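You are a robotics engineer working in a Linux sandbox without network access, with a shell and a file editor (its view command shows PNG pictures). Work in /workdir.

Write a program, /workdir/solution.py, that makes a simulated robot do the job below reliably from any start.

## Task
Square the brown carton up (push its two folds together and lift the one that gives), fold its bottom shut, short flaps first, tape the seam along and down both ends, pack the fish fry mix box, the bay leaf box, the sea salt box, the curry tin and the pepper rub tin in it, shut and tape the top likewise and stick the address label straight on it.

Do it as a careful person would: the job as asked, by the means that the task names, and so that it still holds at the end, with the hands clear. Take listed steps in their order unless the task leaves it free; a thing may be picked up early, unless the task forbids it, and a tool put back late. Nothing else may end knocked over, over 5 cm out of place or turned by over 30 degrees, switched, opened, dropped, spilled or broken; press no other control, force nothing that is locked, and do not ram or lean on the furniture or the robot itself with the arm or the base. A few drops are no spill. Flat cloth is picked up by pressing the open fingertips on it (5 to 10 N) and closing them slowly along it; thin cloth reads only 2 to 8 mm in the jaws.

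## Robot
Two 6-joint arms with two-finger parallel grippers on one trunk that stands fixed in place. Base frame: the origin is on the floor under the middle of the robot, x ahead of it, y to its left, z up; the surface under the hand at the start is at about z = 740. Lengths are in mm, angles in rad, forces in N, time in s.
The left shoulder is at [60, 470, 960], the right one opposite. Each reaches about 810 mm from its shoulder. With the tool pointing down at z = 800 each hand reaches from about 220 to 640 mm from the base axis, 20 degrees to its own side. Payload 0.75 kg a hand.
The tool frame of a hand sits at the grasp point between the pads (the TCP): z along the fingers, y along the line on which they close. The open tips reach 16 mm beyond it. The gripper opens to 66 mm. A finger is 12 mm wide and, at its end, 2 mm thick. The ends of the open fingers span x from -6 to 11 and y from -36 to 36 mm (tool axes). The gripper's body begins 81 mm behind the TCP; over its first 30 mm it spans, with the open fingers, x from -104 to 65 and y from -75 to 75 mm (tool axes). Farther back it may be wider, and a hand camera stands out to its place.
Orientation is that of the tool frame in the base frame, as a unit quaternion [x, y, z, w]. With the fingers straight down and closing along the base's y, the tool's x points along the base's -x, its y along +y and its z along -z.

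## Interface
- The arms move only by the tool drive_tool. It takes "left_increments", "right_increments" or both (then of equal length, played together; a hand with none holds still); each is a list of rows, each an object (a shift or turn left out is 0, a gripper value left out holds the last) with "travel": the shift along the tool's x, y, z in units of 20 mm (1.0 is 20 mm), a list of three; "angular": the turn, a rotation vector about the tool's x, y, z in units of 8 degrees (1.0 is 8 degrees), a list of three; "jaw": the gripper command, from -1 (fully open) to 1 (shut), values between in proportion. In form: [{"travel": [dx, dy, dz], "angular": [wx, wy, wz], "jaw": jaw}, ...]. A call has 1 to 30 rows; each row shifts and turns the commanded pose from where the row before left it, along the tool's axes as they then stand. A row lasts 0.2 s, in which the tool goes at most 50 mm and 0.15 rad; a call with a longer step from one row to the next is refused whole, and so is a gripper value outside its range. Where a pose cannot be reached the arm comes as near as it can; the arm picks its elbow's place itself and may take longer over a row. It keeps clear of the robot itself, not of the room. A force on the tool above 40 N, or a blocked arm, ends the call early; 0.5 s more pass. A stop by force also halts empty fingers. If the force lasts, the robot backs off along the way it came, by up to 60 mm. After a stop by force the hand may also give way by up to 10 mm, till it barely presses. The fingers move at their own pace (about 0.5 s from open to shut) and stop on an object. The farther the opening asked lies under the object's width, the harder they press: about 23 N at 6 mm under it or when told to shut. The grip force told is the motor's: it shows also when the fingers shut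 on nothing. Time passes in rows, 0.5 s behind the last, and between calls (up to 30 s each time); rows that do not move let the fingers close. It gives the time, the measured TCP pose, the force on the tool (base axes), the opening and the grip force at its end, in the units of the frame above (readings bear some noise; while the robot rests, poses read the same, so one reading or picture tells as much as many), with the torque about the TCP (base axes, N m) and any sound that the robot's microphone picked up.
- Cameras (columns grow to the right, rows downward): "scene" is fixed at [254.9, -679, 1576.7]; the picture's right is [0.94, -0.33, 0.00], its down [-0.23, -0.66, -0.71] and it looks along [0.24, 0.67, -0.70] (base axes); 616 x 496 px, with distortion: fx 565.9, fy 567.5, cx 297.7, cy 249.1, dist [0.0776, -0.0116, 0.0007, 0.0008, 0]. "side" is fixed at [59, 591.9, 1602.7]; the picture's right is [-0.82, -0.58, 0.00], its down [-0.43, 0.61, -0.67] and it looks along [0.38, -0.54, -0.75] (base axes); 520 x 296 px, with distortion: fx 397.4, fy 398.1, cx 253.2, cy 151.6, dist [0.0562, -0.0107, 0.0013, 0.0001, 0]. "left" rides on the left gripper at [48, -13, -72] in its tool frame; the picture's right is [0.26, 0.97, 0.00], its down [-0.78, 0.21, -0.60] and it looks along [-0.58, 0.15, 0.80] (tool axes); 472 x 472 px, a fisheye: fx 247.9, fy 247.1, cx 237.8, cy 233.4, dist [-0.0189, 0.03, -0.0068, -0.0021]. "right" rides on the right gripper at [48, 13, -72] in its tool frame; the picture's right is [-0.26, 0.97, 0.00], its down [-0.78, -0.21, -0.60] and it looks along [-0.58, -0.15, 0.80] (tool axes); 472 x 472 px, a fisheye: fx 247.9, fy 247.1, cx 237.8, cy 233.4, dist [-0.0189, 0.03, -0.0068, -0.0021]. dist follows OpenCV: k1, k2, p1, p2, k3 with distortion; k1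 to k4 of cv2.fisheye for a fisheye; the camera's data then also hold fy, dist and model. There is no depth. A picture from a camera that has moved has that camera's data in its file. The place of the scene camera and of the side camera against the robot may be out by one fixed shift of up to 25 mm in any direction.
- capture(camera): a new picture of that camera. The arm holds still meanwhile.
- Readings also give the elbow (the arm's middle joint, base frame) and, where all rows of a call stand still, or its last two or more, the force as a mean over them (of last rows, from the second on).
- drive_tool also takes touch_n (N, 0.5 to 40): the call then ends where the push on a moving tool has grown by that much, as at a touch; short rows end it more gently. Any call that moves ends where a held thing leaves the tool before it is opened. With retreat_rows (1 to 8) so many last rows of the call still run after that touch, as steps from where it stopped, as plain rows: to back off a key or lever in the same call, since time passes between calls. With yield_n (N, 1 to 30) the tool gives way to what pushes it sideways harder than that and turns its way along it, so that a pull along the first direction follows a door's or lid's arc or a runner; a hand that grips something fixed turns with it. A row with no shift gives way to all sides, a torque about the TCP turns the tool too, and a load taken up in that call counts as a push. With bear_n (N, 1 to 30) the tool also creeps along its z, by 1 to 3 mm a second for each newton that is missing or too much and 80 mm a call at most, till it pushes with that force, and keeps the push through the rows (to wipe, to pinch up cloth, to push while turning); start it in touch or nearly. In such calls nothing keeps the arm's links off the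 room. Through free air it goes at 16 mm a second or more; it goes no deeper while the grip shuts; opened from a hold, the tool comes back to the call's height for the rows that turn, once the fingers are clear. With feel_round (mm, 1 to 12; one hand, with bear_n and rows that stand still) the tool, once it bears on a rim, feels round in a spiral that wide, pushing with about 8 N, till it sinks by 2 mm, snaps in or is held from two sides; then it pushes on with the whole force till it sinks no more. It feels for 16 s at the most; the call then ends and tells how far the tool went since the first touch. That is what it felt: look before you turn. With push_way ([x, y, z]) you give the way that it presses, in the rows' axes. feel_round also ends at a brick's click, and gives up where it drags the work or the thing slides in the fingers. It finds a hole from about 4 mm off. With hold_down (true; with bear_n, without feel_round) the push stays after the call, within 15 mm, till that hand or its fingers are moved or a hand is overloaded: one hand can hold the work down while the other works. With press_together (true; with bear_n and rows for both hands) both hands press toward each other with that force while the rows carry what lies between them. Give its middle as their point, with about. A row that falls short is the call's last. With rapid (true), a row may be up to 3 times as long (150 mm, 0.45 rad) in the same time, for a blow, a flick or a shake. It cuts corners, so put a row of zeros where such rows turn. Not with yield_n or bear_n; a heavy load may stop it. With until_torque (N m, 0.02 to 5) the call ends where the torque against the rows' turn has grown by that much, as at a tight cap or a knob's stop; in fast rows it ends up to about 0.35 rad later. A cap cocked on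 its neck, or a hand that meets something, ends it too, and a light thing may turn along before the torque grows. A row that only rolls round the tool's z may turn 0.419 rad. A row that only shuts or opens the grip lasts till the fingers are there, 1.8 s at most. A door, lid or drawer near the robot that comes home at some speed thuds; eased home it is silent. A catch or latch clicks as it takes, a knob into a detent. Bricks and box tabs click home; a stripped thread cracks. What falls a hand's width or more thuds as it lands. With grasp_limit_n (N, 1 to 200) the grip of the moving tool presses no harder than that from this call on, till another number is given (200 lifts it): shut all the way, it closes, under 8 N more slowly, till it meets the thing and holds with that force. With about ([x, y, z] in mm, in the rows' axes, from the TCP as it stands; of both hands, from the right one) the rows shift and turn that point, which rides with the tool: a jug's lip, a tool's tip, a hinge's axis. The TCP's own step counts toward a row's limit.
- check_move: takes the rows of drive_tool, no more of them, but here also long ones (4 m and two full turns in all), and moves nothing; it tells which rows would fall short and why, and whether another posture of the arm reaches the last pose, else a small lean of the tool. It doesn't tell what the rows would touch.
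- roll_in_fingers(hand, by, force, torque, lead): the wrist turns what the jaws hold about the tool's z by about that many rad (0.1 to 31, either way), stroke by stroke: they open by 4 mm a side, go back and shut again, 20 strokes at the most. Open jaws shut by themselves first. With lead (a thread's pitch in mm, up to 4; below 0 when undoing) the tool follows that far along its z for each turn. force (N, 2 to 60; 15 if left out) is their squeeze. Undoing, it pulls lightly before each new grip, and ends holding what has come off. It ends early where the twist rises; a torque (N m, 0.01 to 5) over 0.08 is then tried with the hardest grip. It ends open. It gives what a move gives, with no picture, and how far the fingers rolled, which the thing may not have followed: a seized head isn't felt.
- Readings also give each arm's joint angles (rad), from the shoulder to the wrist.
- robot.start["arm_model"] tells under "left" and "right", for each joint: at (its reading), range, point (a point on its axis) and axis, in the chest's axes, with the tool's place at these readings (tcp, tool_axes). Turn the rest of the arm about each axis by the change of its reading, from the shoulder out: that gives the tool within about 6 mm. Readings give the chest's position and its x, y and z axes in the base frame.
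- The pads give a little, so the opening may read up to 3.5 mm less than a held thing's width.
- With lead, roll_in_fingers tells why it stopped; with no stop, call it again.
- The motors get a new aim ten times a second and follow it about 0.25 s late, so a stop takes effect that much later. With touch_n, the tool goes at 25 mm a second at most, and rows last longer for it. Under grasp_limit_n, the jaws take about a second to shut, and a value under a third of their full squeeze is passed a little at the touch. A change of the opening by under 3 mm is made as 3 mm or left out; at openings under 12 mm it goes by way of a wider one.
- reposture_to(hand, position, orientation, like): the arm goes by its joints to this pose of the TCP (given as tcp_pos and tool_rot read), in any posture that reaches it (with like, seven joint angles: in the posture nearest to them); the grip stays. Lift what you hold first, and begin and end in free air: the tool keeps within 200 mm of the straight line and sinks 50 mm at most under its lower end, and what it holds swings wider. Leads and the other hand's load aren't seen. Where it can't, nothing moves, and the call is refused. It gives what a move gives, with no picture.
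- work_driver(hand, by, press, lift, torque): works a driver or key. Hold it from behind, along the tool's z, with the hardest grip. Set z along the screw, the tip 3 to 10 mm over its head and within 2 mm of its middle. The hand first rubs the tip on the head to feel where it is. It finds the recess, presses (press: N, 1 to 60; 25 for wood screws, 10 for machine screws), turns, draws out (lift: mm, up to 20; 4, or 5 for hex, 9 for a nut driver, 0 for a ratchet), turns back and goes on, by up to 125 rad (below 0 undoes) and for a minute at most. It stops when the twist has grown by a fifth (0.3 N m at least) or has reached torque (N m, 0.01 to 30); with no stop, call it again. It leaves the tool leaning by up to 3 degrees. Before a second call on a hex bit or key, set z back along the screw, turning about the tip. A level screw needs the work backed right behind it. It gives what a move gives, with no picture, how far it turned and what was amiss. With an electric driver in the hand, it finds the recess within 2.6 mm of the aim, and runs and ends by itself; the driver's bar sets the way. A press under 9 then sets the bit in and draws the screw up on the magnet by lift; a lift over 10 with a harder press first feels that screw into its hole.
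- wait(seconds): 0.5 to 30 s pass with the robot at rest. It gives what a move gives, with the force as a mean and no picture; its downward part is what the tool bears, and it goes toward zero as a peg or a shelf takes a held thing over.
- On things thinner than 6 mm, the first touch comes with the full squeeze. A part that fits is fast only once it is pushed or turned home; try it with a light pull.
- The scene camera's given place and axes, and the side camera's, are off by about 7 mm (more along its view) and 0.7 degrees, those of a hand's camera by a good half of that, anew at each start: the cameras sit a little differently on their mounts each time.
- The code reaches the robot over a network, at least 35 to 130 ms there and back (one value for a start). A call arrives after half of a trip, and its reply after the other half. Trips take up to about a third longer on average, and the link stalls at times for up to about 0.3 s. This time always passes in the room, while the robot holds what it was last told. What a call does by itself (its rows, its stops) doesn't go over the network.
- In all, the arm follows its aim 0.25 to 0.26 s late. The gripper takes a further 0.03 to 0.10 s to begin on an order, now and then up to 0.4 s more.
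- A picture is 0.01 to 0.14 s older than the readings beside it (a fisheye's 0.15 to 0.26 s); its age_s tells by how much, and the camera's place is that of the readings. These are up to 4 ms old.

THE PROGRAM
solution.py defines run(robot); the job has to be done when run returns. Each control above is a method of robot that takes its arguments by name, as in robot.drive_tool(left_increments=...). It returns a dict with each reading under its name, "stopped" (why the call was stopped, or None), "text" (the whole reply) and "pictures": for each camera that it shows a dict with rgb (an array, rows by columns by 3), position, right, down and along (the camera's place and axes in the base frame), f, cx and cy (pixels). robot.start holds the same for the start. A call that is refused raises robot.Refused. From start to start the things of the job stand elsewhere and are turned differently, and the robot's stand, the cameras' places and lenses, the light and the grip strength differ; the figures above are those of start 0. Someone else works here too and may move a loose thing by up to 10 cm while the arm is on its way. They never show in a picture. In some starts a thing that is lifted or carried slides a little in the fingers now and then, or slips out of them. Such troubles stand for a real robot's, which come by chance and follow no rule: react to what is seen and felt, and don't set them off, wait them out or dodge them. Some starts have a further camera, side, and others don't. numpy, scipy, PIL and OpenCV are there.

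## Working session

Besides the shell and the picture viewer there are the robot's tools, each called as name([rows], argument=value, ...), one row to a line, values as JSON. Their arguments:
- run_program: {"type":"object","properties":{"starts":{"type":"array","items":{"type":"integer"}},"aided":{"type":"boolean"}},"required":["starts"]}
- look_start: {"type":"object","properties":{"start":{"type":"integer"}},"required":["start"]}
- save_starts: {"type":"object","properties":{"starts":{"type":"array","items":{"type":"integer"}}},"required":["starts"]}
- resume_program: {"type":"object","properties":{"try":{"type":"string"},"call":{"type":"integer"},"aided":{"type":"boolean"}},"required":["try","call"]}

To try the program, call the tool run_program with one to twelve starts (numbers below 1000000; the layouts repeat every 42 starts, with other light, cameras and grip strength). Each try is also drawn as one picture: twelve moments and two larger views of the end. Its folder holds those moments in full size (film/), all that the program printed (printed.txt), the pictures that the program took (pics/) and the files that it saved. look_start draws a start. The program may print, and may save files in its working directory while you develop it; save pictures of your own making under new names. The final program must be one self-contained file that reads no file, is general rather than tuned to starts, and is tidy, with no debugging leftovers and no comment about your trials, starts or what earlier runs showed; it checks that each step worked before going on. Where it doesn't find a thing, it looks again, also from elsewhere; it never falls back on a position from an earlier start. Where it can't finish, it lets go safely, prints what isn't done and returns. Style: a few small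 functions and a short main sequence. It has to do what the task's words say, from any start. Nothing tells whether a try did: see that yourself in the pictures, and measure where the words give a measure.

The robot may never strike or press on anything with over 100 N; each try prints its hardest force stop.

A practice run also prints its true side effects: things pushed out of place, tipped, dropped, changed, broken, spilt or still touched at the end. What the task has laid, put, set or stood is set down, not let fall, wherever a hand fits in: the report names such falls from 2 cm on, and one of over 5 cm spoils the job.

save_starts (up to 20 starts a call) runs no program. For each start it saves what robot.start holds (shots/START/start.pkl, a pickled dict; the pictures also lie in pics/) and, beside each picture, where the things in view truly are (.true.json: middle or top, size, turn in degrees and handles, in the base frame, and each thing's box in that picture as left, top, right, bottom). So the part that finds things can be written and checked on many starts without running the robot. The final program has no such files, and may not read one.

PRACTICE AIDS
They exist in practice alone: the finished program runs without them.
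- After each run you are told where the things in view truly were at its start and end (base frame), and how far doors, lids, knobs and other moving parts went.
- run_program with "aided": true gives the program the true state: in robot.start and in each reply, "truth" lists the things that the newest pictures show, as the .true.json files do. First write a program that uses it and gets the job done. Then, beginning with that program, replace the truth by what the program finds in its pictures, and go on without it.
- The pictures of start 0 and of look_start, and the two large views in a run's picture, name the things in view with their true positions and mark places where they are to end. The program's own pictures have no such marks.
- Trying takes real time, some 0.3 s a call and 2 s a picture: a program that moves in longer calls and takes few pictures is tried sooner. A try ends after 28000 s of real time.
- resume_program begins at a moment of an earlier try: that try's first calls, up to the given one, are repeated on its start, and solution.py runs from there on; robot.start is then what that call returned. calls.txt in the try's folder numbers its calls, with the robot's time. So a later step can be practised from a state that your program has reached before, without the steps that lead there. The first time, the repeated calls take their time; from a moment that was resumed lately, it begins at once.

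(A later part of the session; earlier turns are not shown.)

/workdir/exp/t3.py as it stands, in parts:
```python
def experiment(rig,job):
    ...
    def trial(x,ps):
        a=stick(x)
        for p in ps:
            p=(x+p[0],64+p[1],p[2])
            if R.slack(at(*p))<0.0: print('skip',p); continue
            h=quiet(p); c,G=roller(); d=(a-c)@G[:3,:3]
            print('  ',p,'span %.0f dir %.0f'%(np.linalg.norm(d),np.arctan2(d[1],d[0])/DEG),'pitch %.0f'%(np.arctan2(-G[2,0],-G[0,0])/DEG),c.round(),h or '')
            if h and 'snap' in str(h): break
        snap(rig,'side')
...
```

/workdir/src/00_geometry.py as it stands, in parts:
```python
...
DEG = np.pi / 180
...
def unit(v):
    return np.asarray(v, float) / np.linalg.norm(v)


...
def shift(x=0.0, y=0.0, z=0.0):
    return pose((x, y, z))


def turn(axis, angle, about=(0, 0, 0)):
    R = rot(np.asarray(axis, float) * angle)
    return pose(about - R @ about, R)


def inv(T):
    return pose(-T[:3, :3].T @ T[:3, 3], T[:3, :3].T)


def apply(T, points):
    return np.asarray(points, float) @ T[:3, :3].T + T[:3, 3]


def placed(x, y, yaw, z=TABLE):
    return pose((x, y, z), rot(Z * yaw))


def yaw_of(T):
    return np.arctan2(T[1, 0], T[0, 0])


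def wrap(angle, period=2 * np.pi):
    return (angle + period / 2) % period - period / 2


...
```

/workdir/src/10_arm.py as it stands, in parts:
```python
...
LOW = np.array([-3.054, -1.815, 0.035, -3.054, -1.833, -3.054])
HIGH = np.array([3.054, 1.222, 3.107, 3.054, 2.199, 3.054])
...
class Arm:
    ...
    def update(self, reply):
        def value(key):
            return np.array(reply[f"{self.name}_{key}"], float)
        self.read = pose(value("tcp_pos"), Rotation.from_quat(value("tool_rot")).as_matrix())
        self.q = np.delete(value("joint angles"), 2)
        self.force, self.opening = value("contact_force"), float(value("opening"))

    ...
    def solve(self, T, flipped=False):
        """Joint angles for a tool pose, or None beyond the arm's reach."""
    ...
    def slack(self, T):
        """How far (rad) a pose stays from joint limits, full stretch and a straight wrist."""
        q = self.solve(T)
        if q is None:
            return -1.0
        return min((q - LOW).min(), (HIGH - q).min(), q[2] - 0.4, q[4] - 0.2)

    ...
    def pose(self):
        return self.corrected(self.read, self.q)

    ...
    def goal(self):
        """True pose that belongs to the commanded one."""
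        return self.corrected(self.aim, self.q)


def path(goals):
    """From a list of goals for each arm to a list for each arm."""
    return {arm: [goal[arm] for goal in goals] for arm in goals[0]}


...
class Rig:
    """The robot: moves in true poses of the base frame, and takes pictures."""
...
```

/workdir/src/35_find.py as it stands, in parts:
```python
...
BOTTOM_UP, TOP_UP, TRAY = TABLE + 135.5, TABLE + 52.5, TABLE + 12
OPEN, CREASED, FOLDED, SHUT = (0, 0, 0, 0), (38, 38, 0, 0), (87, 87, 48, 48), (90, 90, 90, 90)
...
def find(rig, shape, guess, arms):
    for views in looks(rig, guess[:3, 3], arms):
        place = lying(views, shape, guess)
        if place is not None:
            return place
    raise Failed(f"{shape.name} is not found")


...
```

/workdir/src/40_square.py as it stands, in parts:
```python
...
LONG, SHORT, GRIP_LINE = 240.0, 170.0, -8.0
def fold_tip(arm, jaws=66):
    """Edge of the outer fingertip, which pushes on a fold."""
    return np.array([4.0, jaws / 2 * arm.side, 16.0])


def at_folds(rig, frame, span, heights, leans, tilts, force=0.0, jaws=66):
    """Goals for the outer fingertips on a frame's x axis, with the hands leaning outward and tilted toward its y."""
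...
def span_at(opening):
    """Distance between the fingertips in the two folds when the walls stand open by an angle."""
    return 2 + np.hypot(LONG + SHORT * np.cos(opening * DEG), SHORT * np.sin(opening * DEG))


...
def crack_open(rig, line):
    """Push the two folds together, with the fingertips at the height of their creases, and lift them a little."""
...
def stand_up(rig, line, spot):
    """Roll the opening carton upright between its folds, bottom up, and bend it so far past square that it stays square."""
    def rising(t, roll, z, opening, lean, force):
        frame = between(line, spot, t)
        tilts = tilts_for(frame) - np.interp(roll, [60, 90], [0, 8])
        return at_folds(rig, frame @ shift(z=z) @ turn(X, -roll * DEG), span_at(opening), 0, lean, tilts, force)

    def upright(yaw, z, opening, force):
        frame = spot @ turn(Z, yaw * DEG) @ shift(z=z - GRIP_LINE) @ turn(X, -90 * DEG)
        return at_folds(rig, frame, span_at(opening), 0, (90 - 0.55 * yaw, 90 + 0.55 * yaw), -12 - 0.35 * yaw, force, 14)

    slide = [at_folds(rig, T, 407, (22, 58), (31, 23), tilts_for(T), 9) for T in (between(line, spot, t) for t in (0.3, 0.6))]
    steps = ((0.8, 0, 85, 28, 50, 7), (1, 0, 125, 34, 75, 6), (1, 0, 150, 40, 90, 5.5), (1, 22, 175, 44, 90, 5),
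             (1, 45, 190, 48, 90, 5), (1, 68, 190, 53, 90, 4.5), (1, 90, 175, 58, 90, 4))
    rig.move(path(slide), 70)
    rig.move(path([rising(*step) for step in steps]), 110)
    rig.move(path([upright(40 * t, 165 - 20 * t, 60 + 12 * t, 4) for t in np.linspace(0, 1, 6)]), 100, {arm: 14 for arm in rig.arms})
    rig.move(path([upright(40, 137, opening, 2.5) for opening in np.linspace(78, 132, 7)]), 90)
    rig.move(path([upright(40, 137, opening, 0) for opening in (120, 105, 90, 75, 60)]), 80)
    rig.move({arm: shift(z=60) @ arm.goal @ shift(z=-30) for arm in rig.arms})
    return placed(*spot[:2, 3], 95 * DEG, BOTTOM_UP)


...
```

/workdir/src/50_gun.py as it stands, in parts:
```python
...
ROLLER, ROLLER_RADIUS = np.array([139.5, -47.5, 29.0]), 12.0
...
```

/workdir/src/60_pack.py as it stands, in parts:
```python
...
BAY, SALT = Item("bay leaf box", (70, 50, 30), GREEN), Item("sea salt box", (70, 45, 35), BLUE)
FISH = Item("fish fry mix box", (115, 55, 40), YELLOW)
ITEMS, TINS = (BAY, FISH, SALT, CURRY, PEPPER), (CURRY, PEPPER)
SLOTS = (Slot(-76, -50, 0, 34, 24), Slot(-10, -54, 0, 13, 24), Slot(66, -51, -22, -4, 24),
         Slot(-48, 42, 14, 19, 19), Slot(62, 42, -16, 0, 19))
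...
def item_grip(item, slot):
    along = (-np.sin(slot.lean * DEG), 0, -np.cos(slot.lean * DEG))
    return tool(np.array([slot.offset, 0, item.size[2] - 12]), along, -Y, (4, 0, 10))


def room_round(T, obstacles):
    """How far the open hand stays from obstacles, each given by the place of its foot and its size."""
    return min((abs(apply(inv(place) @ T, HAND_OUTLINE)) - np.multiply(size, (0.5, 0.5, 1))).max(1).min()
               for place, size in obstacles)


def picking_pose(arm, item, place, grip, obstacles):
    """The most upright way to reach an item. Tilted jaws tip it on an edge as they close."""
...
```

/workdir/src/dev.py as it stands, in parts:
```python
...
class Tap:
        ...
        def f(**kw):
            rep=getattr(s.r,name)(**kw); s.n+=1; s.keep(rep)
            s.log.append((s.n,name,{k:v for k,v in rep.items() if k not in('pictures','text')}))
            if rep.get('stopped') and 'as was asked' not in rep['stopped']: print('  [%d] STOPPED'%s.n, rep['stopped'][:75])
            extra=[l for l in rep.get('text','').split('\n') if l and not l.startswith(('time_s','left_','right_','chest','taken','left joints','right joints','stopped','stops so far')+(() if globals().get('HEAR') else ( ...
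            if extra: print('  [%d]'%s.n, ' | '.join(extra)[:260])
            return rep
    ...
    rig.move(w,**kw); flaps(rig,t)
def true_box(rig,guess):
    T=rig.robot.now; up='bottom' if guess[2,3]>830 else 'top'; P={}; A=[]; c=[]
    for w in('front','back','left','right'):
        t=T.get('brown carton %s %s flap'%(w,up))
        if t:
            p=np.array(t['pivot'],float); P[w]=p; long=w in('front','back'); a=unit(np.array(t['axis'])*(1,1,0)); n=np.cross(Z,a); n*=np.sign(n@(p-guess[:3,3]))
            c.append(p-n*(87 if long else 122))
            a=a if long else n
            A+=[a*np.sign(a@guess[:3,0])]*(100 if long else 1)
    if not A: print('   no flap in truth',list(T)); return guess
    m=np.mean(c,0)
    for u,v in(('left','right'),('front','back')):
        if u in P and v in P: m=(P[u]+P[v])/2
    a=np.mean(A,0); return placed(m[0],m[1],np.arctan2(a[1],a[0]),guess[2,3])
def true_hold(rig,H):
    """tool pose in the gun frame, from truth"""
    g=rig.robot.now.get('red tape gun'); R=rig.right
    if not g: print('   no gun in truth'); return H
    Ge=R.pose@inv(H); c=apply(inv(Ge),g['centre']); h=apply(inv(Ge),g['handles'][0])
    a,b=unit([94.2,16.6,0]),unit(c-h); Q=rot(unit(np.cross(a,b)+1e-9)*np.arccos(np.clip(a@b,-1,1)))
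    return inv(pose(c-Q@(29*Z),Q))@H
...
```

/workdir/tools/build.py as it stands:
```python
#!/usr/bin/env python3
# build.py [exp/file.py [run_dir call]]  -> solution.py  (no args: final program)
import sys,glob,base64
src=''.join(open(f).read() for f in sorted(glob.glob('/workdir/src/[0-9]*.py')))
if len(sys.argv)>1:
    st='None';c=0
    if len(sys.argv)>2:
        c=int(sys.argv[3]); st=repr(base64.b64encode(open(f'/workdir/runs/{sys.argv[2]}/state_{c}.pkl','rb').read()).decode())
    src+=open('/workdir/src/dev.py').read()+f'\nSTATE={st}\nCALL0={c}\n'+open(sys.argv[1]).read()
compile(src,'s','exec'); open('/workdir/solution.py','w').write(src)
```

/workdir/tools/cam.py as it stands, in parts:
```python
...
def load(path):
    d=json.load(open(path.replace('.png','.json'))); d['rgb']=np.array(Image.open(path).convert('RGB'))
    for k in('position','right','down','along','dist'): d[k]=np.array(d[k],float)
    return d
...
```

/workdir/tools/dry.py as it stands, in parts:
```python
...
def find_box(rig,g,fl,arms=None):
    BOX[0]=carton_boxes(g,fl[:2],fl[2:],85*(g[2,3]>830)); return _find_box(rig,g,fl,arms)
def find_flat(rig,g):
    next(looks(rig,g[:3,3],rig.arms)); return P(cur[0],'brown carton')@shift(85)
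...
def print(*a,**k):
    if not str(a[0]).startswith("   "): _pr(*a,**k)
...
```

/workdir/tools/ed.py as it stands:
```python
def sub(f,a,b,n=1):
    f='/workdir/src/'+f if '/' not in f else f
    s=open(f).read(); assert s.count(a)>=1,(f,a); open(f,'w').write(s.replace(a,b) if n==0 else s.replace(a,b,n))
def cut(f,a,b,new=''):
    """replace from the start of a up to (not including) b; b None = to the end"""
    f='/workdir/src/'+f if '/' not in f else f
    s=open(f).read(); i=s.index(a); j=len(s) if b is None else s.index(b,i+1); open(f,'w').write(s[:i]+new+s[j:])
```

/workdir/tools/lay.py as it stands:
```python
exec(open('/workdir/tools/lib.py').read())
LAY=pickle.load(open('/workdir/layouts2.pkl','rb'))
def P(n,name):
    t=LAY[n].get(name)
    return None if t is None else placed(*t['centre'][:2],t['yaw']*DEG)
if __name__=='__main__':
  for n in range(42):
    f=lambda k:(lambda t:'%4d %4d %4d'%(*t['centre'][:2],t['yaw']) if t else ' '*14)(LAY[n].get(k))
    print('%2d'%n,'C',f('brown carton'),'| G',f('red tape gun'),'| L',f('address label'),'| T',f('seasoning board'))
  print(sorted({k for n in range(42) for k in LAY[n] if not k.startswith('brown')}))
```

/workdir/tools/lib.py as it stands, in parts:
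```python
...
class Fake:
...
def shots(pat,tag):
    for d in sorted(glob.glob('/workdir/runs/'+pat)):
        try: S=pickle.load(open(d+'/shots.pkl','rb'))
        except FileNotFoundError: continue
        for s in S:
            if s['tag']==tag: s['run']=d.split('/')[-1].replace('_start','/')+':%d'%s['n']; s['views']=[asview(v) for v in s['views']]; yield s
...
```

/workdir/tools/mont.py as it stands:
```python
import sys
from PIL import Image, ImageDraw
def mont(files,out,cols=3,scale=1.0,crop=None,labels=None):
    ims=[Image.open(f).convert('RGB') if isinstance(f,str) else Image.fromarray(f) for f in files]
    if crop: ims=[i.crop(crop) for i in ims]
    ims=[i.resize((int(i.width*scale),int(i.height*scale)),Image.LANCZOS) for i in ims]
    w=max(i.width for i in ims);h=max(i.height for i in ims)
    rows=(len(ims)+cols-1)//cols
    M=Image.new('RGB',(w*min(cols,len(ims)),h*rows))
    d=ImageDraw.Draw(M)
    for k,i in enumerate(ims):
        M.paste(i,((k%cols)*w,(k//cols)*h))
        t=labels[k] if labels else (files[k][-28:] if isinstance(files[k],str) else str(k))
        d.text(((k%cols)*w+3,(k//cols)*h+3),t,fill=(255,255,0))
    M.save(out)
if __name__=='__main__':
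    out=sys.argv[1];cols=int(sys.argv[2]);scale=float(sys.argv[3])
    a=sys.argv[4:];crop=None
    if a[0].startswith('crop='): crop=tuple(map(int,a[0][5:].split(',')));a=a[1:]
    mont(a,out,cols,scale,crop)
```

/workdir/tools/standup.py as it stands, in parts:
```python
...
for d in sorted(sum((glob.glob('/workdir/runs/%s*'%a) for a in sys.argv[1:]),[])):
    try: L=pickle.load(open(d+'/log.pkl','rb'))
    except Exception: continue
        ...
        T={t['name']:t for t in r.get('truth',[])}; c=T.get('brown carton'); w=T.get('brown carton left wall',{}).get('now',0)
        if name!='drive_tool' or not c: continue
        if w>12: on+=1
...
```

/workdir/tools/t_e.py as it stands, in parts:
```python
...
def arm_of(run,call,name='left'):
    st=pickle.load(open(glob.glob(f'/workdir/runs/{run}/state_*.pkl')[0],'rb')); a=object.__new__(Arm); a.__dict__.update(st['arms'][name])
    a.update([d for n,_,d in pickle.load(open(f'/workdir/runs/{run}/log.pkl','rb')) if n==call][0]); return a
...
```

```bash
cd /workdir; cat tools/lib.py; cat > tools/tape.py <<'EOF'
# tape.py run a b : true roller in true box frame per call
import sys
exec(open('/workdir/tools/lib.py').read())
d='/workdir/runs/'+sys.argv[1]; a,b=int(sys.argv[2]),int(sys.argv[3])
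st=pickle.load(open(max(glob.glob(d+'/state_*.pkl'),key=lambda f:int(f.split('_')[-1][:-4])),'rb')); off=st['offset']
arm=object.__new__(Arm); arm.__dict__.update(st['arms']['right']); S=pickle.load(open(d+'/shots.pkl','rb'))
dev=open('/workdir/src/dev.py').read(); exec(dev[dev.index('def true_box'):dev.index('SHOTS=')])
class B: pass
rig=B(); rig.robot=B(); rig.right=arm; rips=0
for n,name,r in pickle.load(open(d+'/log.pkl','rb')):
    if a<=n<=b and name=='drive_tool':
        rig.robot.now={t['name']:{k:(np.add(v,off) if k in('centre','pivot','handles','top') and len(v) else v) for k,v in t.items()} for t in r.get('truth',[])}
        arm.update(r); H=[s['found'] for s in S if s['tag']=='held tape gun' and s['n']<=n]; box=[s['found'] for s in S if s['tag']=='box' and s['n']<=n and s['found'] is not None][-1]
        if not H: continue
        H=H[-1]; Ht=true_hold(rig,H); Bt=true_box(rig,box); G=inv(Bt)@arm.pose@inv(Ht); rips+=str(r.get('heard')).count('rip')
        print(n,'bel',apply(inv(box)@arm.pose@inv(H),ROLLER).round().astype(int),'true',apply(G,ROLLER).round().astype(int),'pitch %.0f'%(np.arctan2(-G[2,0],-G[0,0])/DEG),'roll %.0f yaw %.0f'%(G[2,2]/DEG,G[0,2]/DEG),'F',(box[:3,:3].T@arm.force).round().astype(int),'sl %.2f'%arm.slack(arm.read),r.get('heard') or '')
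EOF
python3 tools/tape.py 095_start113 132 163
```

```text
import glob,json,pickle,sys
from PIL import Image
sys.path.insert(0,'/workdir/tools')
from mont import mont
for _f in sorted(glob.glob('/workdir/src/[0-9]*.py')): exec(compile(open(_f).read(),_f,'exec'))
np.set_printoptions(precision=2,suppress=True,linewidth=200)
class Fake:
    def __init__(s,n=0): s.start=pickle.load(open(f'/workdir/shots/{n}/start.pkl','rb'))
def loadpic(path):
    d=json.load(open(path.replace('.png','.json'))); d['rgb']=np.array(Image.open(path).convert('RGB')); return d
def asview(d):
    T=d.get('given',d['T']); v=View(dict(rgb=d['rgb'],position=T[:3,3],right=T[:3,0],down=T[:3,1],along=T[:3,2],f=d['focal'][0],fy=d['focal'][1],cx=d['centre'][0],cy=d['centre'][1],dist=d['dist'],model='fisheye' if d['fisheye'] else None))
    if 'given' in d:
        class A: read=d['read']; q=d['q']; opening=d['opening']; terms=np.zeros(6); corrected=staticmethod(lambda r,q:r)
        v=v.on(A); v.tool=d['tool']
    v.T=d['T']; return v
def shots(pat,tag):
    for d in sorted(glob.glob('/workdir/runs/'+pat)):
        try: S=pickle.load(open(d+'/shots.pkl','rb'))
        except FileNotFoundError: continue
        for s in S:
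            if s['tag']==tag: s['run']=d.split('/')[-1].replace('_start','/')+':%d'%s['n']; s['views']=[asview(v) for v in s['views']]; yield s
def overlay(v,shape,place,zoom=2,crop=True,mask=True,col=(0,255,255)):
    im=v.rgb.copy()
    if mask: im[v.tones[...,3]<.5]=(im[v.tones[...,3]<.5]*0.6+(60,0,60)).astype(np.uint8)
    im=cv2.resize(im,None,fx=zoom,fy=zoom,interpolation=cv2.INTER_CUBIC); P=np.vstack([shape.probes(v,place,0)[0].mean(0) for _ in range(2)]); px=(v.project(apply(place,P))+.5)*zoom-.5
    for p in px: cv2.circle(im,(int(round(p[0])),int(round(p[1]))),1,col,-1)
    if crop and len(px):
        c=(px.min(0)+px.max(0))/2; h=int(max(np.ptp(px,axis=0).max()/2*1.15,30)); im=cv2.resize(cv2.getRectSubPix(im,(2*h,2*h),tuple(map(float,c))),(360,360),interpolation=cv2.INTER_AREA if h>180 else cv2.INTER_NEAREST)
    return im
def err(T,true,per=2*np.pi): return np.r_[(T-true)[:2,3],wrap(yaw_of(T)-yaw_of(true),per)/DEG].round(1)
def rect(v,o,ex,ey,w,h,res=1.0,gain=1.0,step=None):
    U,V=np.meshgrid((np.arange(int(w/res))-w/res/2)*res,(np.arange(int(h/res))-h/res/2)*res)
    m=v.project(np.array(o,float)+U[...,None]*np.array(ex,float)+V[...,None]*np.array(ey,float)).astype(np.float32)
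    im=cv2.remap(v.rgb,m[...,0],m[...,1],cv2.INTER_CUBIC); im=(255*(im/255.)**(1/gain)).astype(np.uint8)
    if step:
        H,W=im.shape[:2]; o=im.copy()
        for k in range(-60,61):
            x=int(W/2+k*step/res);y=int(H/2+k*step/res); c=(0,255,255) if k%5==0 else (255,255,255)
            cv2.line(o,(x,0),(x,H),c,1);cv2.line(o,(0,y),(W,y),c,1)
        im=cv2.addWeighted(im,.7,o,.3,0)
    return im
def newest(): 
    return sorted(glob.glob('/workdir/runs/*'))[-1]
133 bel [-172    3   92] true [-169    8   96] pitch 112 roll 0 yaw 3 F [ 9 10 -9] sl 0.53 
134 bel [-147    2   10] true [-143    8   15] pitch 113 roll 1 yaw 3 F [-6 -7 -5] sl 0.82 
136 bel [-138    2   13] true [-140    8   12] pitch 112 roll 2 yaw 3 F [-5  0 -9] sl 0.82 rip
137 bel [-143   -1   23] true [-145    5   23] pitch 111 roll 1 yaw 2 F [ 8 10 -7] sl 0.82 
138 bel [-149   -2   54] true [-150    3   55] pitch 110 roll 0 yaw 2 F [ 0 -2 -1] sl 0.75 
140 bel [-139    2   33] true [-141    8   32] pitch 110 roll 1 yaw 3 F [-14 -12  -1] sl 0.86 rip
141 bel [-143    2   38] true [-142    7   38] pitch 110 roll 0 yaw 3 F [ 7  8 -7] sl 0.86 
142 bel [-145    1   62] true [-146    6   62] pitch 100 roll 1 yaw 3 F [-4 -6 -6] sl 0.84 
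143 bel [-112    0   65] true [-112    4   67] pitch 90 roll 0 yaw 3 F [ -5 -12   0] sl 0.64 rip
145 bel [-110    3   65] true [-110    6   67] pitch 90 roll 0 yaw 3 F [ 0  3 -4] sl 0.66 
146 bel [-110    4   65] true [-108    7   67] pitch 90 roll 1 yaw 3 F [0 2 0] sl 0.66 
147 bel [-112    5   65] true [-108    8   66] pitch 90 roll 1 yaw 3 F [0 3 3] sl 0.66 
148 bel [-112    5   65] true [-108    7   66] pitch 90 roll 1 yaw 3 F [2 5 5] sl 0.67 
149 bel [-113    4   64] true [-109    6   66] pitch 90 roll 1 yaw 3 F [-2  4  9] sl 0.66 
150 bel [-111    1   66] true [-106    4   68] pitch 91 roll 1 yaw 3 F [ -5 -11  -1] sl 0.67 
152 bel [-111    1   66] true [-110    4   67] pitch 90 roll 1 yaw 3 F [-4 -8  4] sl 0.66 
153 bel [-111    1   65] true [-113    5   66] pitch 89 roll 1 yaw 3 F [-3 -8  6] sl 0.66 
154 bel [-111    1   65] true [-111    4   67] pitch 90 roll 0 yaw 3 F [-1 -4  6] sl 0.65 
155 bel [-111    1   65] true [-111    4   67] pitch 90 roll 0 yaw 3 F [-1 -2 10] sl 0.65 
156 bel [-113    1   65] true [-113    5   66] pitch 89 roll 1 yaw 3 F [-1  1  9] sl 0.65 
157 bel [-113    1   85] true [-111    2   86] pitch 90 roll 0 yaw 3 F [ -4 -11   1] sl 0.72 
159 bel [-114    2   65] true [-115    6   66] pitch 89 roll 0 yaw 3 F [-4 -8  4] sl 0.64 
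160 bel [-114    1   65] true [-116    5   66] pitch 89 roll 0 yaw 3 F [-3 -7  7] sl 0.64 
161 bel [-114    1   65] true [-116    5   66] pitch 89 roll 0 yaw 3 F [-1 -3  6] sl 0.63 
162 bel [-114    1   65] true [-116    5   66] pitch 89 roll 0 yaw 3 F [-1 -2  9] sl 0.64 
163 bel [-114    1   65] true [-116    5   66] pitch 89 roll 0 yaw 3 F [1 4 8] sl 0.64 
```

```bash
cd /workdir; python3 tools/tape.py 095_start119 467 521; python3 - <<'EOF'
import pickle,glob
for d in glob.glob('/workdir/runs/095*')+glob.glob('/workdir/runs/088*'):
    o='';
    for n,name,r in pickle.load(open(d+'/log.pkl','rb')):
        h=str(r.get('heard') or ''); o+=h.replace('rip','r').replace(' ','')
    print(d[-12:],o,o.count('r'))
EOF
```

```text
467 bel [-473  364  -32] true [-468  357  -23] pitch -0 roll 57 yaw 0 F [ 1  0 -2] sl 0.38 
468 bel [-473  364  -33] true [-469  355  -23] pitch -0 roll 57 yaw 0 F [-1 -1 -1] sl 0.38 
469 bel [-456  375  -48] true [-439  398  -36] pitch 43 roll 3 yaw 40 F [-3 -5 -2] sl 0.56 
470 bel [-445  380   49] true [-427  401   60] pitch 47 roll 4 yaw 40 F [  0  -2 -10] sl 0.24 
472 bel [-169    1   91] true [-174  -10   89] pitch 109 roll -4 yaw 2 F [10  8 -5] sl 0.69 
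473 bel [-149   -3   26] true [-154  -15   24] pitch 108 roll -5 yaw 2 F [-1  1  0] sl 0.56 
475 bel [-132    6    5] true [-139   -1    2] pitch 109 roll -4 yaw 3 F [-12 -10  -7] sl 0.56 rip
476 bel [-137    7    9] true [-139    0    9] pitch 110 roll -4 yaw 2 F [ 6  6 -5] sl 0.58 
477 bel [-141    3   42] true [-145   -4   41] pitch 109 roll -5 yaw 2 F [-4 -4 -2] sl 0.61 
479 bel [-136    7   39] true [-140    2   40] pitch 110 roll -3 yaw 2 F [-1  1 -8] sl 0.62 rip
480 bel [-144    5   47] true [-147   -2   49] pitch 110 roll -4 yaw 2 F [ 8  7 -5] sl 0.65 
481 bel [-150    3   72] true [-150   -3   75] pitch 100 roll -3 yaw 2 F [ -8 -10  -4] sl 0.54 
482 bel [-117    6   77] true [-118   -1   82] pitch 89 roll -4 yaw 1 F [-4 -6 -1] sl 0.29 
484 bel [-111   -1   64] true [-112   -6   67] pitch 89 roll -4 yaw 1 F [0 0 3] sl 0.23 rip
485 bel [-98  -3  63] true [-100   -8   66] pitch 88 roll -4 yaw 1 F [-4 -5  6] sl 0.18 rip
486 bel [-74  -2  63] true [-74  -7  66] pitch 89 roll -4 yaw 1 F [-5 -6  6] sl 0.13 rip
487 bel [-52  -1  63] true [-52  -7  66] pitch 89 roll -4 yaw 1 F [-5 -5  6] sl 0.09 rip
488 bel [-32  -2  63] true [-32  -6  66] pitch 88 roll -3 yaw 1 F [-4 -6  7] sl 0.05 rip
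489 bel [-23   9  63] true [-21   3  67] pitch 90 roll -2 yaw 1 F [ 1 -2 -9] sl 0.09 
490 bel [-23   8  65] true [-26   6  69] pitch 90 roll -2 yaw -1 F [-1 -2 -8] sl 0.09 
491 bel [-22   8  66] true [-27   3  70] pitch 89 roll -3 yaw -1 F [-1 -2 -9] sl 0.09 
492 bel [-22   7  67] true [-25   5  71] pitch 90 roll -2 yaw -1 F [-1 -2 -8] sl 0.09 
493 bel [-10   1  62] true [-13   0  66] pitch 89 roll -3 yaw -1 F [-3 -6  5] sl 0.02 rip
494 bel [12  0 62] true [11  0 66] pitch 90 roll -3 yaw -1 F [-4 -6  5] sl -0.00 rip
495 bel [30 -2 62] true [28 -1 65] pitch 89 roll -3 yaw -1 F [-2 -4  7] sl -0.02 rip
496 bel [49 -1 62] true [49  2 66] pitch 90 roll -3 yaw -1 F [-2 -5  5] sl -0.02 rip
497 bel [70  1 62] true [67  5 65] pitch 89 roll -2 yaw -1 F [-3 -1  5] sl -0.01 rip
498 bel [89  2 62] true [87 10 65] pitch 89 roll -1 yaw -0 F [-3  6  4] sl 0.02 rip
499 bel [110   2  62] true [106  11  65] pitch 89 roll -1 yaw -1 F [-3  5  4] sl 0.05 rip
500 bel [113   7  66] true [112  16  68] pitch 89 roll 0 yaw -1 F [-2 -1 -8] sl 0.09 
501 bel [153   1  64] true [155  12  63] pitch 35 roll -0 yaw -2 F [-9  9 -3] sl 0.56 
502 bel [155  -3  50] true [155   9  50] pitch 34 roll -1 yaw -1 F [ 1 -1  0] sl 0.54 
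504 bel [136   0  34] true [136  10  32] pitch 33 roll -0 yaw -2 F [14 -9 -6] sl 0.56 rip
505 bel [142  -2  39] true [142   7  36] pitch 35 roll -1 yaw -2 F [-10   7  -2] sl 0.56 
506 bel [144  -3  15] true [145   7  13] pitch 35 roll -1 yaw -1 F [2 0 0] sl 0.51 
508 bel [136  -1   9] true [138   9   6] pitch 34 roll -0 yaw -1 F [14 -9 -7] sl 0.52 rip
509 bel [140  -1  12] true [141   6   9] pitch 34 roll -1 yaw -1 F [-7  5 -5] sl 0.51 
510 bel [173  -1   4] true [173   7   1] pitch 43 roll -0 yaw -2 F [ 8 -7 -8] sl 0.57 
511 bel [188  -1  32] true [185   3  31] pitch 68 roll -2 yaw -1 F [ 7 -9 -6] sl 0.50 
512 bel [194   1  71] true [191   4  71] pitch 78 roll -2 yaw -1 F [ 6 -7 -5] sl 0.39 
513 bel [192   4 103] true [189   7 103] pitch 78 roll -1 yaw -1 F [ 2 -2 -9] sl 0.45 snap
514 bel [-100    3  184] true [-104    0  185] pitch 89 roll -3 yaw -0 F [ 4  8 -9] sl 0.47 
515 bel [-98   3 184] true [-105    2  185] pitch 89 roll -3 yaw 1 F [ 4  8 -9] sl 0.47 
516 bel [-440  393  100] true [-445  394  102] pitch 44 roll -1 yaw 37 F [ 1  0 -1] sl 0.11 
518 bel [-439  397  -25] true [-446  395  -22] pitch 44 roll -1 yaw 37 F [-2  0  1] sl 0.27 
519 bel [-468  361  -23] true [-473  353  -23] pitch 3 roll 57 yaw -2 F [-1  1  0] sl 0.20 
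520 bel [-468  359  -23] true [-469  356  -25] pitch 0 roll 57 yaw -0 F [-3 -3  0] sl 0.20 
521 bel [-462  365  164] true [-469  356  -24] pitch 0 roll 57 yaw -0 F [ 0  0 -5] sl 0.66 
095_start103  0
095_start113 rrr 3
095_start119 rrrrrrrrrrrrrrrrsnaprrrrrrrrrrrrrrrrsnap 32
095_start110 rrrrrrrrrrrrrrrrsnap 16
088_start110 rrrrrrrrrrrrrrsnap 14
088_start119  0
088_start103  0
088_start113 rrrrrrrrrrrrrrrrsnap 16
```

```bash
cd /workdir; cat > tools/tilts.py <<'EOF'
exec(open('/workdir/tools/lay.py').read().split("if __name__")[0])
rig=Rig(Fake(0)); arm=rig.left; box=placed(360,-38,106*DEG,TOP_UP); C={}
def why(T):
    q=arm.solve(T)
    return 'far' if q is None else ['-1','-2','-3','-4','-5','-6','+1','+2','+3','+4','+5','+6','elb','wr'][np.argmin(np.r_[q-LOW,HIGH-q,q[2]-.4,q[4]-.2])]
for n in range(42):
    if n==18: continue
    places={i:placed(*LAY[n][i.name]['centre'][:2],LAY[n][i.name]['yaw']*DEG,TRAY) for i in ITEMS}
    tins=sorted(TINS,key=lambda t:-np.linalg.norm(places[t][:3,3]-arm.shoulder))
    for item,slot in zip((*tins,BAY,FISH,SALT),SLOTS):
        p=places.pop(item); obs=[(T,o.size) for o,T in places.items()]+[(box,(256,186,140))]; g=item_grip(item,slot)
        T=picking_pose(arm,item,p,g,obs); tilt=np.arcsin(T[2,1])/DEG
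        if abs(tilt)>1:
            U=[p@turn(Z,a*DEG)@g for a in (0,180)]
            print(n,item.name[:4],'tilt %d'%round(tilt),'r %d'%np.linalg.norm((p[:3,3]-arm.shoulder)[:2]),'rel yaw %d'%(wrap(yaw_of(p)-np.arctan2(p[1,3]-470,p[0,3]-60),np.pi)/DEG),'best %.2f'%min(arm.slack(T@shift(z=z)) for z in(0,-90)),[('%.2f'%min(arm.slack(u@shift(z=z)) for z in(0,-90)),why(u),round(room_round(u,obs))) for u in U])
EOF
python3 tools/tilts.py | tr -d "'"
```

```text
0 sea  tilt -15 r 567 rel yaw 6 best 0.20 [(0.03, -6, 92), (0.11, +2, 126)]
3 fish tilt -8 r 297 rel yaw 26 best 0.36 [(0.19, -6, 99), (0.06, wr, 99)]
3 sea  tilt -15 r 451 rel yaw 47 best 0.46 [(0.66, +2, -5), (0.59, +2, -10)]
4 fish tilt -8 r 382 rel yaw 23 best 0.34 [(0.14, wr, 99), (0.20, -6, 99)]
5 pepp tilt 22 r 693 rel yaw -66 best 0.18 [(-1.00, far, 19), (-1.00, far, 27)]
5 bay  tilt -8 r 606 rel yaw -59 best 0.26 [(-1.00, far, 22), (0.13, +2, 17)]
5 sea  tilt -22 r 658 rel yaw -71 best 0.16 [(-1.00, far, 271), (-1.00, far, 276)]
6 fish tilt -15 r 415 rel yaw -8 best 0.30 [(0.11, wr, 58), (0.01, +6, 20)]
7 sea  tilt -15 r 623 rel yaw -73 best 0.24 [(-1.00, far, 267), (-1.00, far, 269)]
8 fish tilt 8 r 378 rel yaw -20 best 0.30 [(0.11, wr, 99), (0.16, +6, 48)]
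11 fish tilt -15 r 424 rel yaw -5 best 0.29 [(0.13, wr, 99), (-0.01, +6, 79)]
15 fish tilt -8 r 411 rel yaw -19 best 0.29 [(0.15, +6, 99), (0.15, wr, 99)]
15 sea  tilt -8 r 434 rel yaw 8 best 0.23 [(0.06, -6, 27), (0.61, +2, -7)]
17 fish tilt 15 r 358 rel yaw -11 best 0.30 [(0.05, +6, 99), (0.03, wr, 99)]
24 fish tilt 8 r 597 rel yaw -71 best 0.31 [(-1.00, far, 99), (0.19, +2, 99)]
26 fish tilt -15 r 376 rel yaw -2 best 0.20 [(-0.06, +6, 99), (0.03, wr, 99)]
27 fish tilt 8 r 370 rel yaw -13 best 0.21 [(0.06, wr, 99), (0.07, +6, 59)]
28 sea  tilt 22 r 672 rel yaw 85 best 0.06 [(-1.00, far, 291), (-1.00, far, 312)]
31 fish tilt -15 r 376 rel yaw -7 best 0.26 [(0.04, wr, 96), (0.01, +6, 51)]
32 fish tilt 8 r 495 rel yaw 36 best 0.31 [(0.43, wr, -6), (0.18, +2, 34)]
35 sea  tilt -15 r 616 rel yaw -84 best 0.26 [(-1.00, far, 186), (-1.00, far, 206)]
38 fish tilt 8 r 363 rel yaw -13 best 0.21 [(0.07, +6, 99), (0.05, wr, 99)]
```

```bash
cd /workdir; python3 - <<'EOF'
import pickle,glob,numpy as np
for d in sorted(glob.glob('/workdir/runs/0*')):
    try: L=pickle.load(open(d+'/log.pkl','rb'))
    except Exception: continue
    for i,(n,name,r) in enumerate(L):
        s=r.get('stopped') or ''
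        if 'left the tool' in s:
            h='left' if s.find('left')<s.find('right')%999 else 'right'; p=L[i-1][2]
            print(d[14:],n,s[:110],p.get(h+'_tcp_pos'),r[h+'_tcp_pos'],r.get('heard'))
EOF
```

```text
082_start71 222 stopped in row 5 (left hand): the held thing left the tool; the commanded pose is now the measured one [590.1, 269.1, 792.6] [560.0, 262.3, 875.7] None
085_start71 226 stopped in row 5 (left hand): the held thing left the tool; the commanded pose is now the measured one [595.1, 264.9, 793.1] [564.8, 257.1, 874.6] None
087_start71 226 stopped in row 7 (left hand): the held thing left the tool; the commanded pose is now the measured one [595.3, 265.2, 792.3] [566.4, 258.5, 892.2] None
091_start103 106 stopped in row 2 (right hand): the held thing left the tool; the commanded pose is now the measured one [383.7, -204.9, 952.7] [376.4, -220.7, 958.1] None
```

```bash
cd /workdir; cat > tools/standup.py <<'EOF'
import pickle,sys,glob,numpy as np
from scipy.spatial.transform import Rotation as R
np.set_printoptions(precision=0,suppress=True)
for d in sorted(sum((glob.glob('/workdir/runs/%s*'%a) for a in sys.argv[1:]),[])):
    try: L=pickle.load(open(d+'/log.pkl','rb'))
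    except Exception: continue
    o=[];on=0; st=pickle.load(open(max(glob.glob(d+'/state_*.pkl'),key=lambda f:int(f.split('_')[-1][:-4])),'rb'))
    for n,name,r in L:
        T={t['name'][13:]:t for t in r.get('truth',[]) if t['name'].startswith('brown')}; c=T.get(''); w=T.get('left wall',{}).get('now',0)
        if name!='drive_tool' or not c: continue
        if w>12: on+=1
        if on and len(o)<6:
            ax=[np.array(T[k]['axis']) for k in('left wall','right wall','back wall') if k in T]
            if not ax: o.append('?'); continue
            u=ax[0]; b=[np.array(T[k+' bottom flap']['pivot'])-T[k+' top flap']['pivot'] for k in('front','back','left','right') if k+' bottom flap' in T and k+' top flap' in T]
            if b: u=u*np.sign(u@b[0])
            tips=[np.array(r[h+'_tcp_pos'])+R.from_quat(r[h+'_tool_rot']).apply([4,s*r[h+'_opening']/2,16])-st['offset'] for h,s in(('left',1),('right',-1))]
            g=(tips[1]-tips[0]); g/=np.linalg.norm(g); side=np.cross([0,0,1],g)
            o.append('w%d r%.0f p%.0f b%.0f/%.0f'%(w,np.degrees(np.arctan2(u[2],-u@side)),np.degrees(np.arcsin(u@g)),*[(t-c['centre'])@u for t in tips])); last=c
    if o and last['centre'][2]>800 and 'w1' in o[0]: print(d[14:],' | '.join(o[1:]))
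EOF
python3 tools/standup.py 081 088 095
```

```text
081_start54 w22 r0 p1 b-1/4 | w60 r79 p-7 b60/12 | w78 r78 p-11 b54/-9 | w135 r84 p-6 b15/-4 | w90 r90 p2 b8/22
081_start71 w21 r0 p-0 b17/13 | w60 r90 p-11 b63/-3 | w78 r81 p-16 b66/-20 | w135 r87 p-19 b30/-27 | w92 r90 p-5 b21/-8
081_start77 w21 r0 p-1 b11/3 | w58 r87 p-7 b45/0 | w75 r79 p-14 b53/-25 | w123 r83 p-23 b49/-36 | w90 r90 p-0 b5/2
088_start103 w22 r0 p-1 b1/-5 | w58 r90 p-5 b32/0 | w74 r87 p1 b6/11 | w134 r90 p1 b0/4 | w90 r90 p3 b-6/13
088_start110 w21 r0 p0 b8/9 | w60 r69 p-3 b30/13 | w77 r90 p-0 b22/22 | w135 r90 p-4 b15/3 | w92 r90 p1 b6/11
088_start113 w20 r0 p-0 b16/16 | w60 r85 p-11 b66/-1 | w77 r82 p-16 b66/-19 | w135 r90 p-16 b30/-18 | w92 r90 p-5 b20/-8
095_start103 w22 r0 p-0 b0/-3 | w56 r74 p-8 b50/2 | w73 r75 p-11 b45/-22 | w135 r75 p-15 b10/-41 | w87 r90 p3 b-4/13
095_start110 w21 r0 p-0 b7/5 | w60 r64 p-3 b28/8 | w77 r89 p-1 b22/14 | w135 r90 p-4 b16/3 | w92 r90 p1 b6/11
095_start113 w21 r0 p-1 b18/11 | w61 r89 p-11 b63/-5 | w78 r81 p-16 b64/-19 | w135 r84 p-20 b31/-29 | w92 r90 p-5 b20/-9
095_start119 w21 r0 p-1 b9/2 | w59 r85 p-7 b47/3 | w76 r81 p-11 b50/-15 | w135 r90 p-8 b15/-11 | w92 r90 p-1 b7/1
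```

```bash
cd /workdir; python3 - <<'EOF'
import pickle
L=pickle.load(open('runs/095_start113/log.pkl','rb')); k=0
for n,name,r in L:
    T={t['name'][13:]:t for t in r.get('truth',[]) if t['name'].startswith('brown')}
    if name=='drive_tool' and T.get('left wall',{}).get('now',0)>19 and k<5:
        k+=1; print(n,r['time_s'],'L',r['left_tcp_pos'],'R',r['right_tcp_pos'],T['']['centre'],[(w,T[w]['centre'],T[w]['pivot'],T[w]['axis']) for w in('left wall','back wall') if w in T])
EOF
ls runs/095_start113/film
```

```text
76 114.5 L [401.5, 81.8, 781.3] R [401.0, -273.0, 823.4] [409.0, -18.0, 746.0] [('left wall', [409.0, 22.0, 783.0], [408.0, -59.0, 810.0], [-1.0, 0.01, 0.0]), ('back wall', [408.0, -179.0, 807.0], [407.0, -299.0, 800.0], [-1.0, 0.01, 0.0])]
77 120.6 L [438.9, 91.6, 936.5] R [425.7, -283.1, 903.7] [352.0, -33.0, 885.0] [('left wall', [457.0, 9.0, 883.0], [507.0, -59.0, 891.0], [-0.02, 0.1, 0.99]), ('back wall', [459.0, -168.0, 902.0], [408.0, -276.0, 912.0], [-0.02, 0.1, 0.99])]
78 123.7 L [329.0, 40.7, 936.8] R [519.5, -232.6, 882.5] [335.0, -85.0, 870.0] [('left wall', [410.0, 27.0, 885.0], [492.0, 15.0, 899.0], [-0.18, -0.02, 0.98]), ('back wall', [505.0, -105.0, 900.0], [513.0, -224.0, 900.0], [-0.18, -0.02, 0.98])]
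79 125.7 L [359.1, -17.1, 906.9] R [469.7, -179.5, 865.2] [343.0, -152.0, 874.0] [('left wall', [429.0, 20.0, 883.0], [497.0, 69.0, 891.0], [-0.14, 0.02, 0.99]), ('back wall', [482.0, -50.0, 891.0], [463.0, -168.0, 891.0], [-0.14, 0.02, 0.99])]
80 128.1 L [306.8, 49.7, 898.5] R [527.5, -240.2, 872.0] [325.0, -101.0, 876.0] [('left wall', [407.0, 28.0, 876.0], [491.0, 32.0, 876.0], [0.0, 0.0, 1.0]), ('back wall', [498.0, -87.0, 876.0], [500.0, -207.0, 876.0], [0.0, 0.0, 1.0])]
00_0s.png
01_27s.png
02_48s.png
03_65s.png
04_83s.png
05_105s.png
06_128s.png
07_154s.png
08_185s.png
09_222s.png
10_262s.png
11_295s.png
```

```bash
cd /workdir; cat > exp/su1.py <<'EOF'
def fold_state(rig,tag=''):
    T={k[13:]:t for k,t in rig.robot.now.items() if k.startswith('brown')}; c=T.get(''); ax=[np.array(T[k]['axis']) for k in('left wall','right wall','back wall') if k in T]
    if not ax or not c: return print(rig.robot.n,'?')
    tips=[apply(a.pose,fold_tip(a,a.opening)) for a in rig.arms]; g=unit(tips[1]-tips[0]); side=np.cross(Z,g); u=unit(ax[0]); u*=np.sign(u@(Z-side))
    print(rig.robot.n,tag,'w%d r%.0f p%.0f b%.0f/%.0f'%(T.get('left wall',T.get('right wall'))['now'],np.arctan2(u[2],-u@side)/DEG,np.arcsin(u@g)/DEG,*[(t-c['centre'])@u for t in tips]),'z %.0f/%.0f'%(tips[0][2]-740,tips[1][2]-740),'span %.0f'%np.linalg.norm(tips[1]-tips[0]),'lag',[((a.goal-a.pose)[:3,3]@np.c_[g,side,Z]).round().astype(int).tolist() for a in rig.arms])
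_move=Rig.move
def move(s,ways,*a,**k):
    import sys
    if sys._getframe(1).f_code.co_name!='stand_up' or not isinstance(ways[s.left],list): return _move(s,ways,*a,**k)
    for i in range(len(ways[s.left])): _move(s,{x:w[i] for x,w in ways.items()},*a,**k); fold_state(s)
    print()
Rig.move=move
def experiment(rig,job):
    job.flat=find_flat(rig,job.flat); line=job.flat@shift(y=GRIP_LINE); print(crack_open(rig,line)); fold_state(rig)
    find_box(rig,stand_up(rig,line,placed(*job.spot,-90*DEG)),OPEN)
EOF
python3 tools/build.py exp/su1.py 095_start103 57
```

```text
(no output)
```

resume_program(try="095_start103", call=57, aided=true)

```text
start 103: the program ran to its end; ended at 151 s after 51 calls; force stops 0; side effects: parcel gun was pushed out of place; picture: runs/096_start103/film.png
truly, at the start (base frame, mm): brown carton middle [343.0, 149.0, 742.0], turned -67.0 degrees; fish fry mix box middle [622.0, 418.0, 772.0], turned -88.0 degrees; brown carton inside top [302.0, 131.0, 828.0], turned -67.0 degrees; bay leaf box middle [523.0, 469.0, 767.0], turned -88.0 degrees; sea salt box middle [426.0, 368.0, 769.0], turned -88.0 degrees; curry tin middle [521.0, 364.0, 772.0], turned -91.0 degrees; pepper rub tin middle [428.0, 473.0, 772.0], turned -91.0 degrees; address label middle [651.0, -309.0, 815.0], turned -94.0 degrees; brown carton back bottom flap middle [324.0, -44.0, 752.0], turned to 0.0 degrees (shut 90.0, open 0.0); brown carton right bottom flap middle [342.0, -75.0, 745.0], turned to -0.0 degrees (shut 90.0, open 0.0); brown carton front bottom flap middle [257.0, 112.0, 742.0], turned to 0.0 degrees (shut 90.0, open 0.0); brown carton back wall middle [411.0, -7.0, 752.0], turned to 178.0 degrees (shut 90.0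, open 0.0); brown carton left bottom flap middle [247.0, 146.0, 749.0], turned to 0.0 degrees (shut 90.0, open 0.0); brown carton left wall middle [330.0, 181.0, 749.0], turned to 2.0 degrees (shut 90.0, open 0.0); brown carton back top flap middle [497.0, 30.0, 752.0], turned to 0.0 degrees (shut 90.0, open 0.0); brown carton front top flap middle [430.0, 186.0, 742.0], turned to 0.0 degrees (shut 90.0, open 0.0)
truly, at the end (base frame, mm): brown carton middle [340.0, -83.0, 876.0], turned -94.0 degrees; fish fry mix box middle [622.0, 418.0, 772.0], turned -88.0 degrees; brown carton inside top [426.0, -89.0, 921.0], turned -94.0 degrees; bay leaf box middle [523.0, 469.0, 767.0], turned -88.0 degrees; sea salt box middle [426.0, 368.0, 769.0], turned -88.0 degrees; curry tin middle [521.0, 364.0, 772.0], turned -91.0 degrees; pepper rub tin middle [428.0, 473.0, 772.0], turned -91.0 degrees; address label middle [651.0, -309.0, 815.0], turned -94.0 degrees; brown carton left bottom flap middle [435.0, 33.0, 966.0], turned to 0.7 degrees (shut 90.0, open 0.0); brown carton right bottom flap middle [417.0, -209.0, 966.0], turned to -0.0 degrees (shut 90.0, open 0.0); brown carton front bottom flap middle [340.0, -83.0, 970.0], turned to 0.1 degrees (shut 90.0, open 0.0); brown carton left wall middle [435.0, 34.0, 876.0], turned to 91.0 degrees (shut 90.0, open 0.0); brown carton right wall middle [417.0, -209.0, 876.0], turned to 91.0 degrees (shut 90.0, open 0.0); brown carton back bottom flap middle [513.0, -92.0, 970.0], turned to -0.4 degrees (shut 90.0, open 0.0); brown carton back wall middle [513.0, -92.0, 876.0], turned to 89.0 degrees (shut 90.0, open 0.0); brown carton left top flap middle [435.0, 33.0, 787.0], turned to 0.9 degrees (shut 90.0, open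 0.0)
truly, parts that move: brown carton back bottom flap turns from 90 (shut) to 0 (open) degrees: 0 at the start, -4.7 to 0 on the way, -0.4 at the end; brown carton right bottom flap turns from 90 (shut) to 0 (open) degrees: -0 at the start, -0 to -0 on the way, -0 at the end; brown carton front bottom flap turns from 90 (shut) to 0 (open) degrees: 0 at the start, 0 to 0.1 on the way, 0.1 at the end; brown carton back wall turns from 90 (shut) to 0 (open) degrees: 178 at the start, 45 to 178 on the way, 89 at the end; brown carton left bottom flap turns from 90 (shut) to 0 (open) degrees: 0 at the start, -5.5 to 15.4 on the way, 0.7 at the end; brown carton left wall turns from 90 (shut) to 0 (open) degrees: 2 at the start, 2 to 135 on the way, 91 at the end; brown carton back top flap turns from 90 (shut) to 0 (open) degrees: 0 at the start, 0 to 0 on the way, 0 at the end; brown carton front top flap turns from 90 (shut) to 0 (open) degrees: 0 at the start, 0 to 5 on the way, 1.5 at the end
```

```bash
cd /workdir; cat tools/last.sh; tools/last.sh
```

```text
#!/bin/bash
# print printed.txt of the newest run(s)
n=$(ls /workdir/runs | tail -1 | cut -d_ -f1); for d in /workdir/runs/${n}_*; do echo "## $d"; cut -c1-${1:-260} $d/out.txt $d/printed.txt 2>/dev/null| sed "s/np.float64//g; s/\.0,/,/g; s/\.0\]/]/g; s/  */ /g"; done
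## /workdir/runs/096_start103
 table [(-0.2), (-0.9)]
True
76 w19 r0 p1 b5/11 z 16/52 span 402 lag [[10, -1, 9], [-30, -9, 10]]
77 w22 r0 p1 b6/10 z 26/54 span 398 lag [[14, -3, 4], [-16, -5, 8]]
78 w23 r0 p1 b7/11 z 26/58 span 398 lag [[15, -5, 5], [-12, -2, 5]]

79 w32 r1 p1 b6/10 z 74/87 span 391 lag [[9, 2, 17], [-8, -3, 1]]
80 w39 r1 p1 b6/12 z 123/132 span 383 lag [[6, 0, 4], [-4, 0, -7]]
81 w48 r1 p1 b7/12 z 150/154 span 372 lag [[2, -3, 0], [-1, 3, -4]]
82 w49 r31 p-4 b33/9 z 161/170 span 372 lag [[4, 1, 15], [-4, 2, 5]]
83 w52 r56 p-7 b56/11 z 181/187 span 369 lag [[4, 0, 10], [-6, 1, 3]]
84 w53 r77 p-7 b58/11 z 189/193 span 365 lag [[5, -2, 2], [-6, 1, -3]]
85 w57 r79 p-8 b57/10 z 188/180 span 358 lag [[4, -5, -11], [-6, 0, -4]]

86 w60 r81 p-7 b54/9 z 187/173 span 353 lag [[1, -10, -11], [-5, -2, 1]]
87 w62 r77 p-7 b53/10 z 181/173 span 350 lag [[2, -13, -9], [-4, 1, -3]]
88 w64 r78 p-8 b54/6 z 181/170 span 346 lag [[1, -14, -12], [-5, 2, -4]]
89 w70 r77 p-10 b53/-4 z 179/164 span 337 lag [[-3, -12, -13], [-5, 2, -2]]
90 w75 r76 p-11 b53/-10 z 178/161 span 329 lag [[-6, -11, -16], [-7, 5, -3]]
91 w78 r77 p-12 b53/-14 z 178/156 span 324 lag [[-8, -14, -19], [-10, 6, -2]]

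92 w79 r77 p-13 b53/-20 z 178/151 span 323 lag [[-5, -12, -28], [-12, 3, -6]]
93 w82 r78 p-15 b52/-29 z 178/144 span 316 lag [[-6, -13, -28], [-27, 5, 2]]
94 w88 r79 p-16 b54/-30 z 179/140 span 303 lag [[-5, -20, -29], [-37, 6, 6]]
95 w94 r80 p-17 b52/-30 z 180/138 span 290 lag [[-3, -27, -30], [-46, 6, 7]]
96 w104 r81 p-18 b53/-28 z 181/137 span 266 lag [[0, -36, -30], [-47, 4, 9]]
97 w114 r82 p-18 b52/-24 z 181/137 span 239 lag [[4, -40, -31], [-43, 2, 9]]
98 w135 r80 p-12 b19/-20 z 147/142 span 185 lag [[3, -4, 1], [-8, 2, 4]]

99 w122 r79 p-7 b7/-22 z 134/149 span 218 lag [[0, -6, 11], [2, 1, -3]]
100 w107 r80 p-6 b5/-22 z 135/149 span 260 lag [[0, -5, 10], [3, 2, -3]]
101 w91 r90 p2 b1/13 z 137/149 span 298 lag [[0, -4, 8], [4, 3, -3]]
102 w91 r90 p2 b0/12 z 136/148 span 330 lag [[-1, -4, 9], [5, 2, -2]]
103 w91 r90 p1 b2/11 z 138/147 span 359 lag [[0, -5, 7], [5, 3, -1]]

108 box (407 -100 95)->(420 -97 85) q[0.63, 0.64, 0.64] err [ 0 -7 -1] C [334, -85.9, 876] -94.0 90 LW=91
== CHECKPOINT end call 108 t 150.5
min slack {}
```

```bash
cd /workdir; python3 - <<'EOF'
exec(open('/workdir/tools/ed.py').read())
cut('40_square.py','    def upright(','    slide = ','''    def upright(t, opening, force):
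        frame = spot @ turn(Z, 40 * t * DEG) @ shift(z=182) @ turn(X, -90 * DEG)
        goals = at_folds(rig, frame, span_at(opening), 0, (90 - 22 * t, 90 + 22 * t), -12 - 14 * t, force, 14)
        return {**goals, rig.right: shift(z=-38 * t) @ goals[rig.right]}

''')
cut('40_square.py','    rig.move(path([upright(40 * t','    return placed(*spot','''    rig.move(path([upright(t, 60 + 12 * t, 4) for t in np.linspace(0, 1, 6)]), 100, {arm: 14 for arm in rig.arms})
    rig.move(path([upright(1, opening, 2.5) for opening in np.linspace(78, 132, 7)]), 90)
    rig.move(path([upright(1, opening, 0) for opening in (120, 105, 90, 75, 60)]), 80)
    rig.move({arm: shift(z=1030 - arm.goal[2, 3]) @ arm.goal @ shift(z=-30) for arm in rig.arms})
''')
sub('40_square.py','(1, 90, 175, 58, 90, 4))','(1, 90, 185, 58, 90, 4))')
EOF
python3 tools/build.py exp/su1.py 095_start103 57
```

```text
(no output)
```

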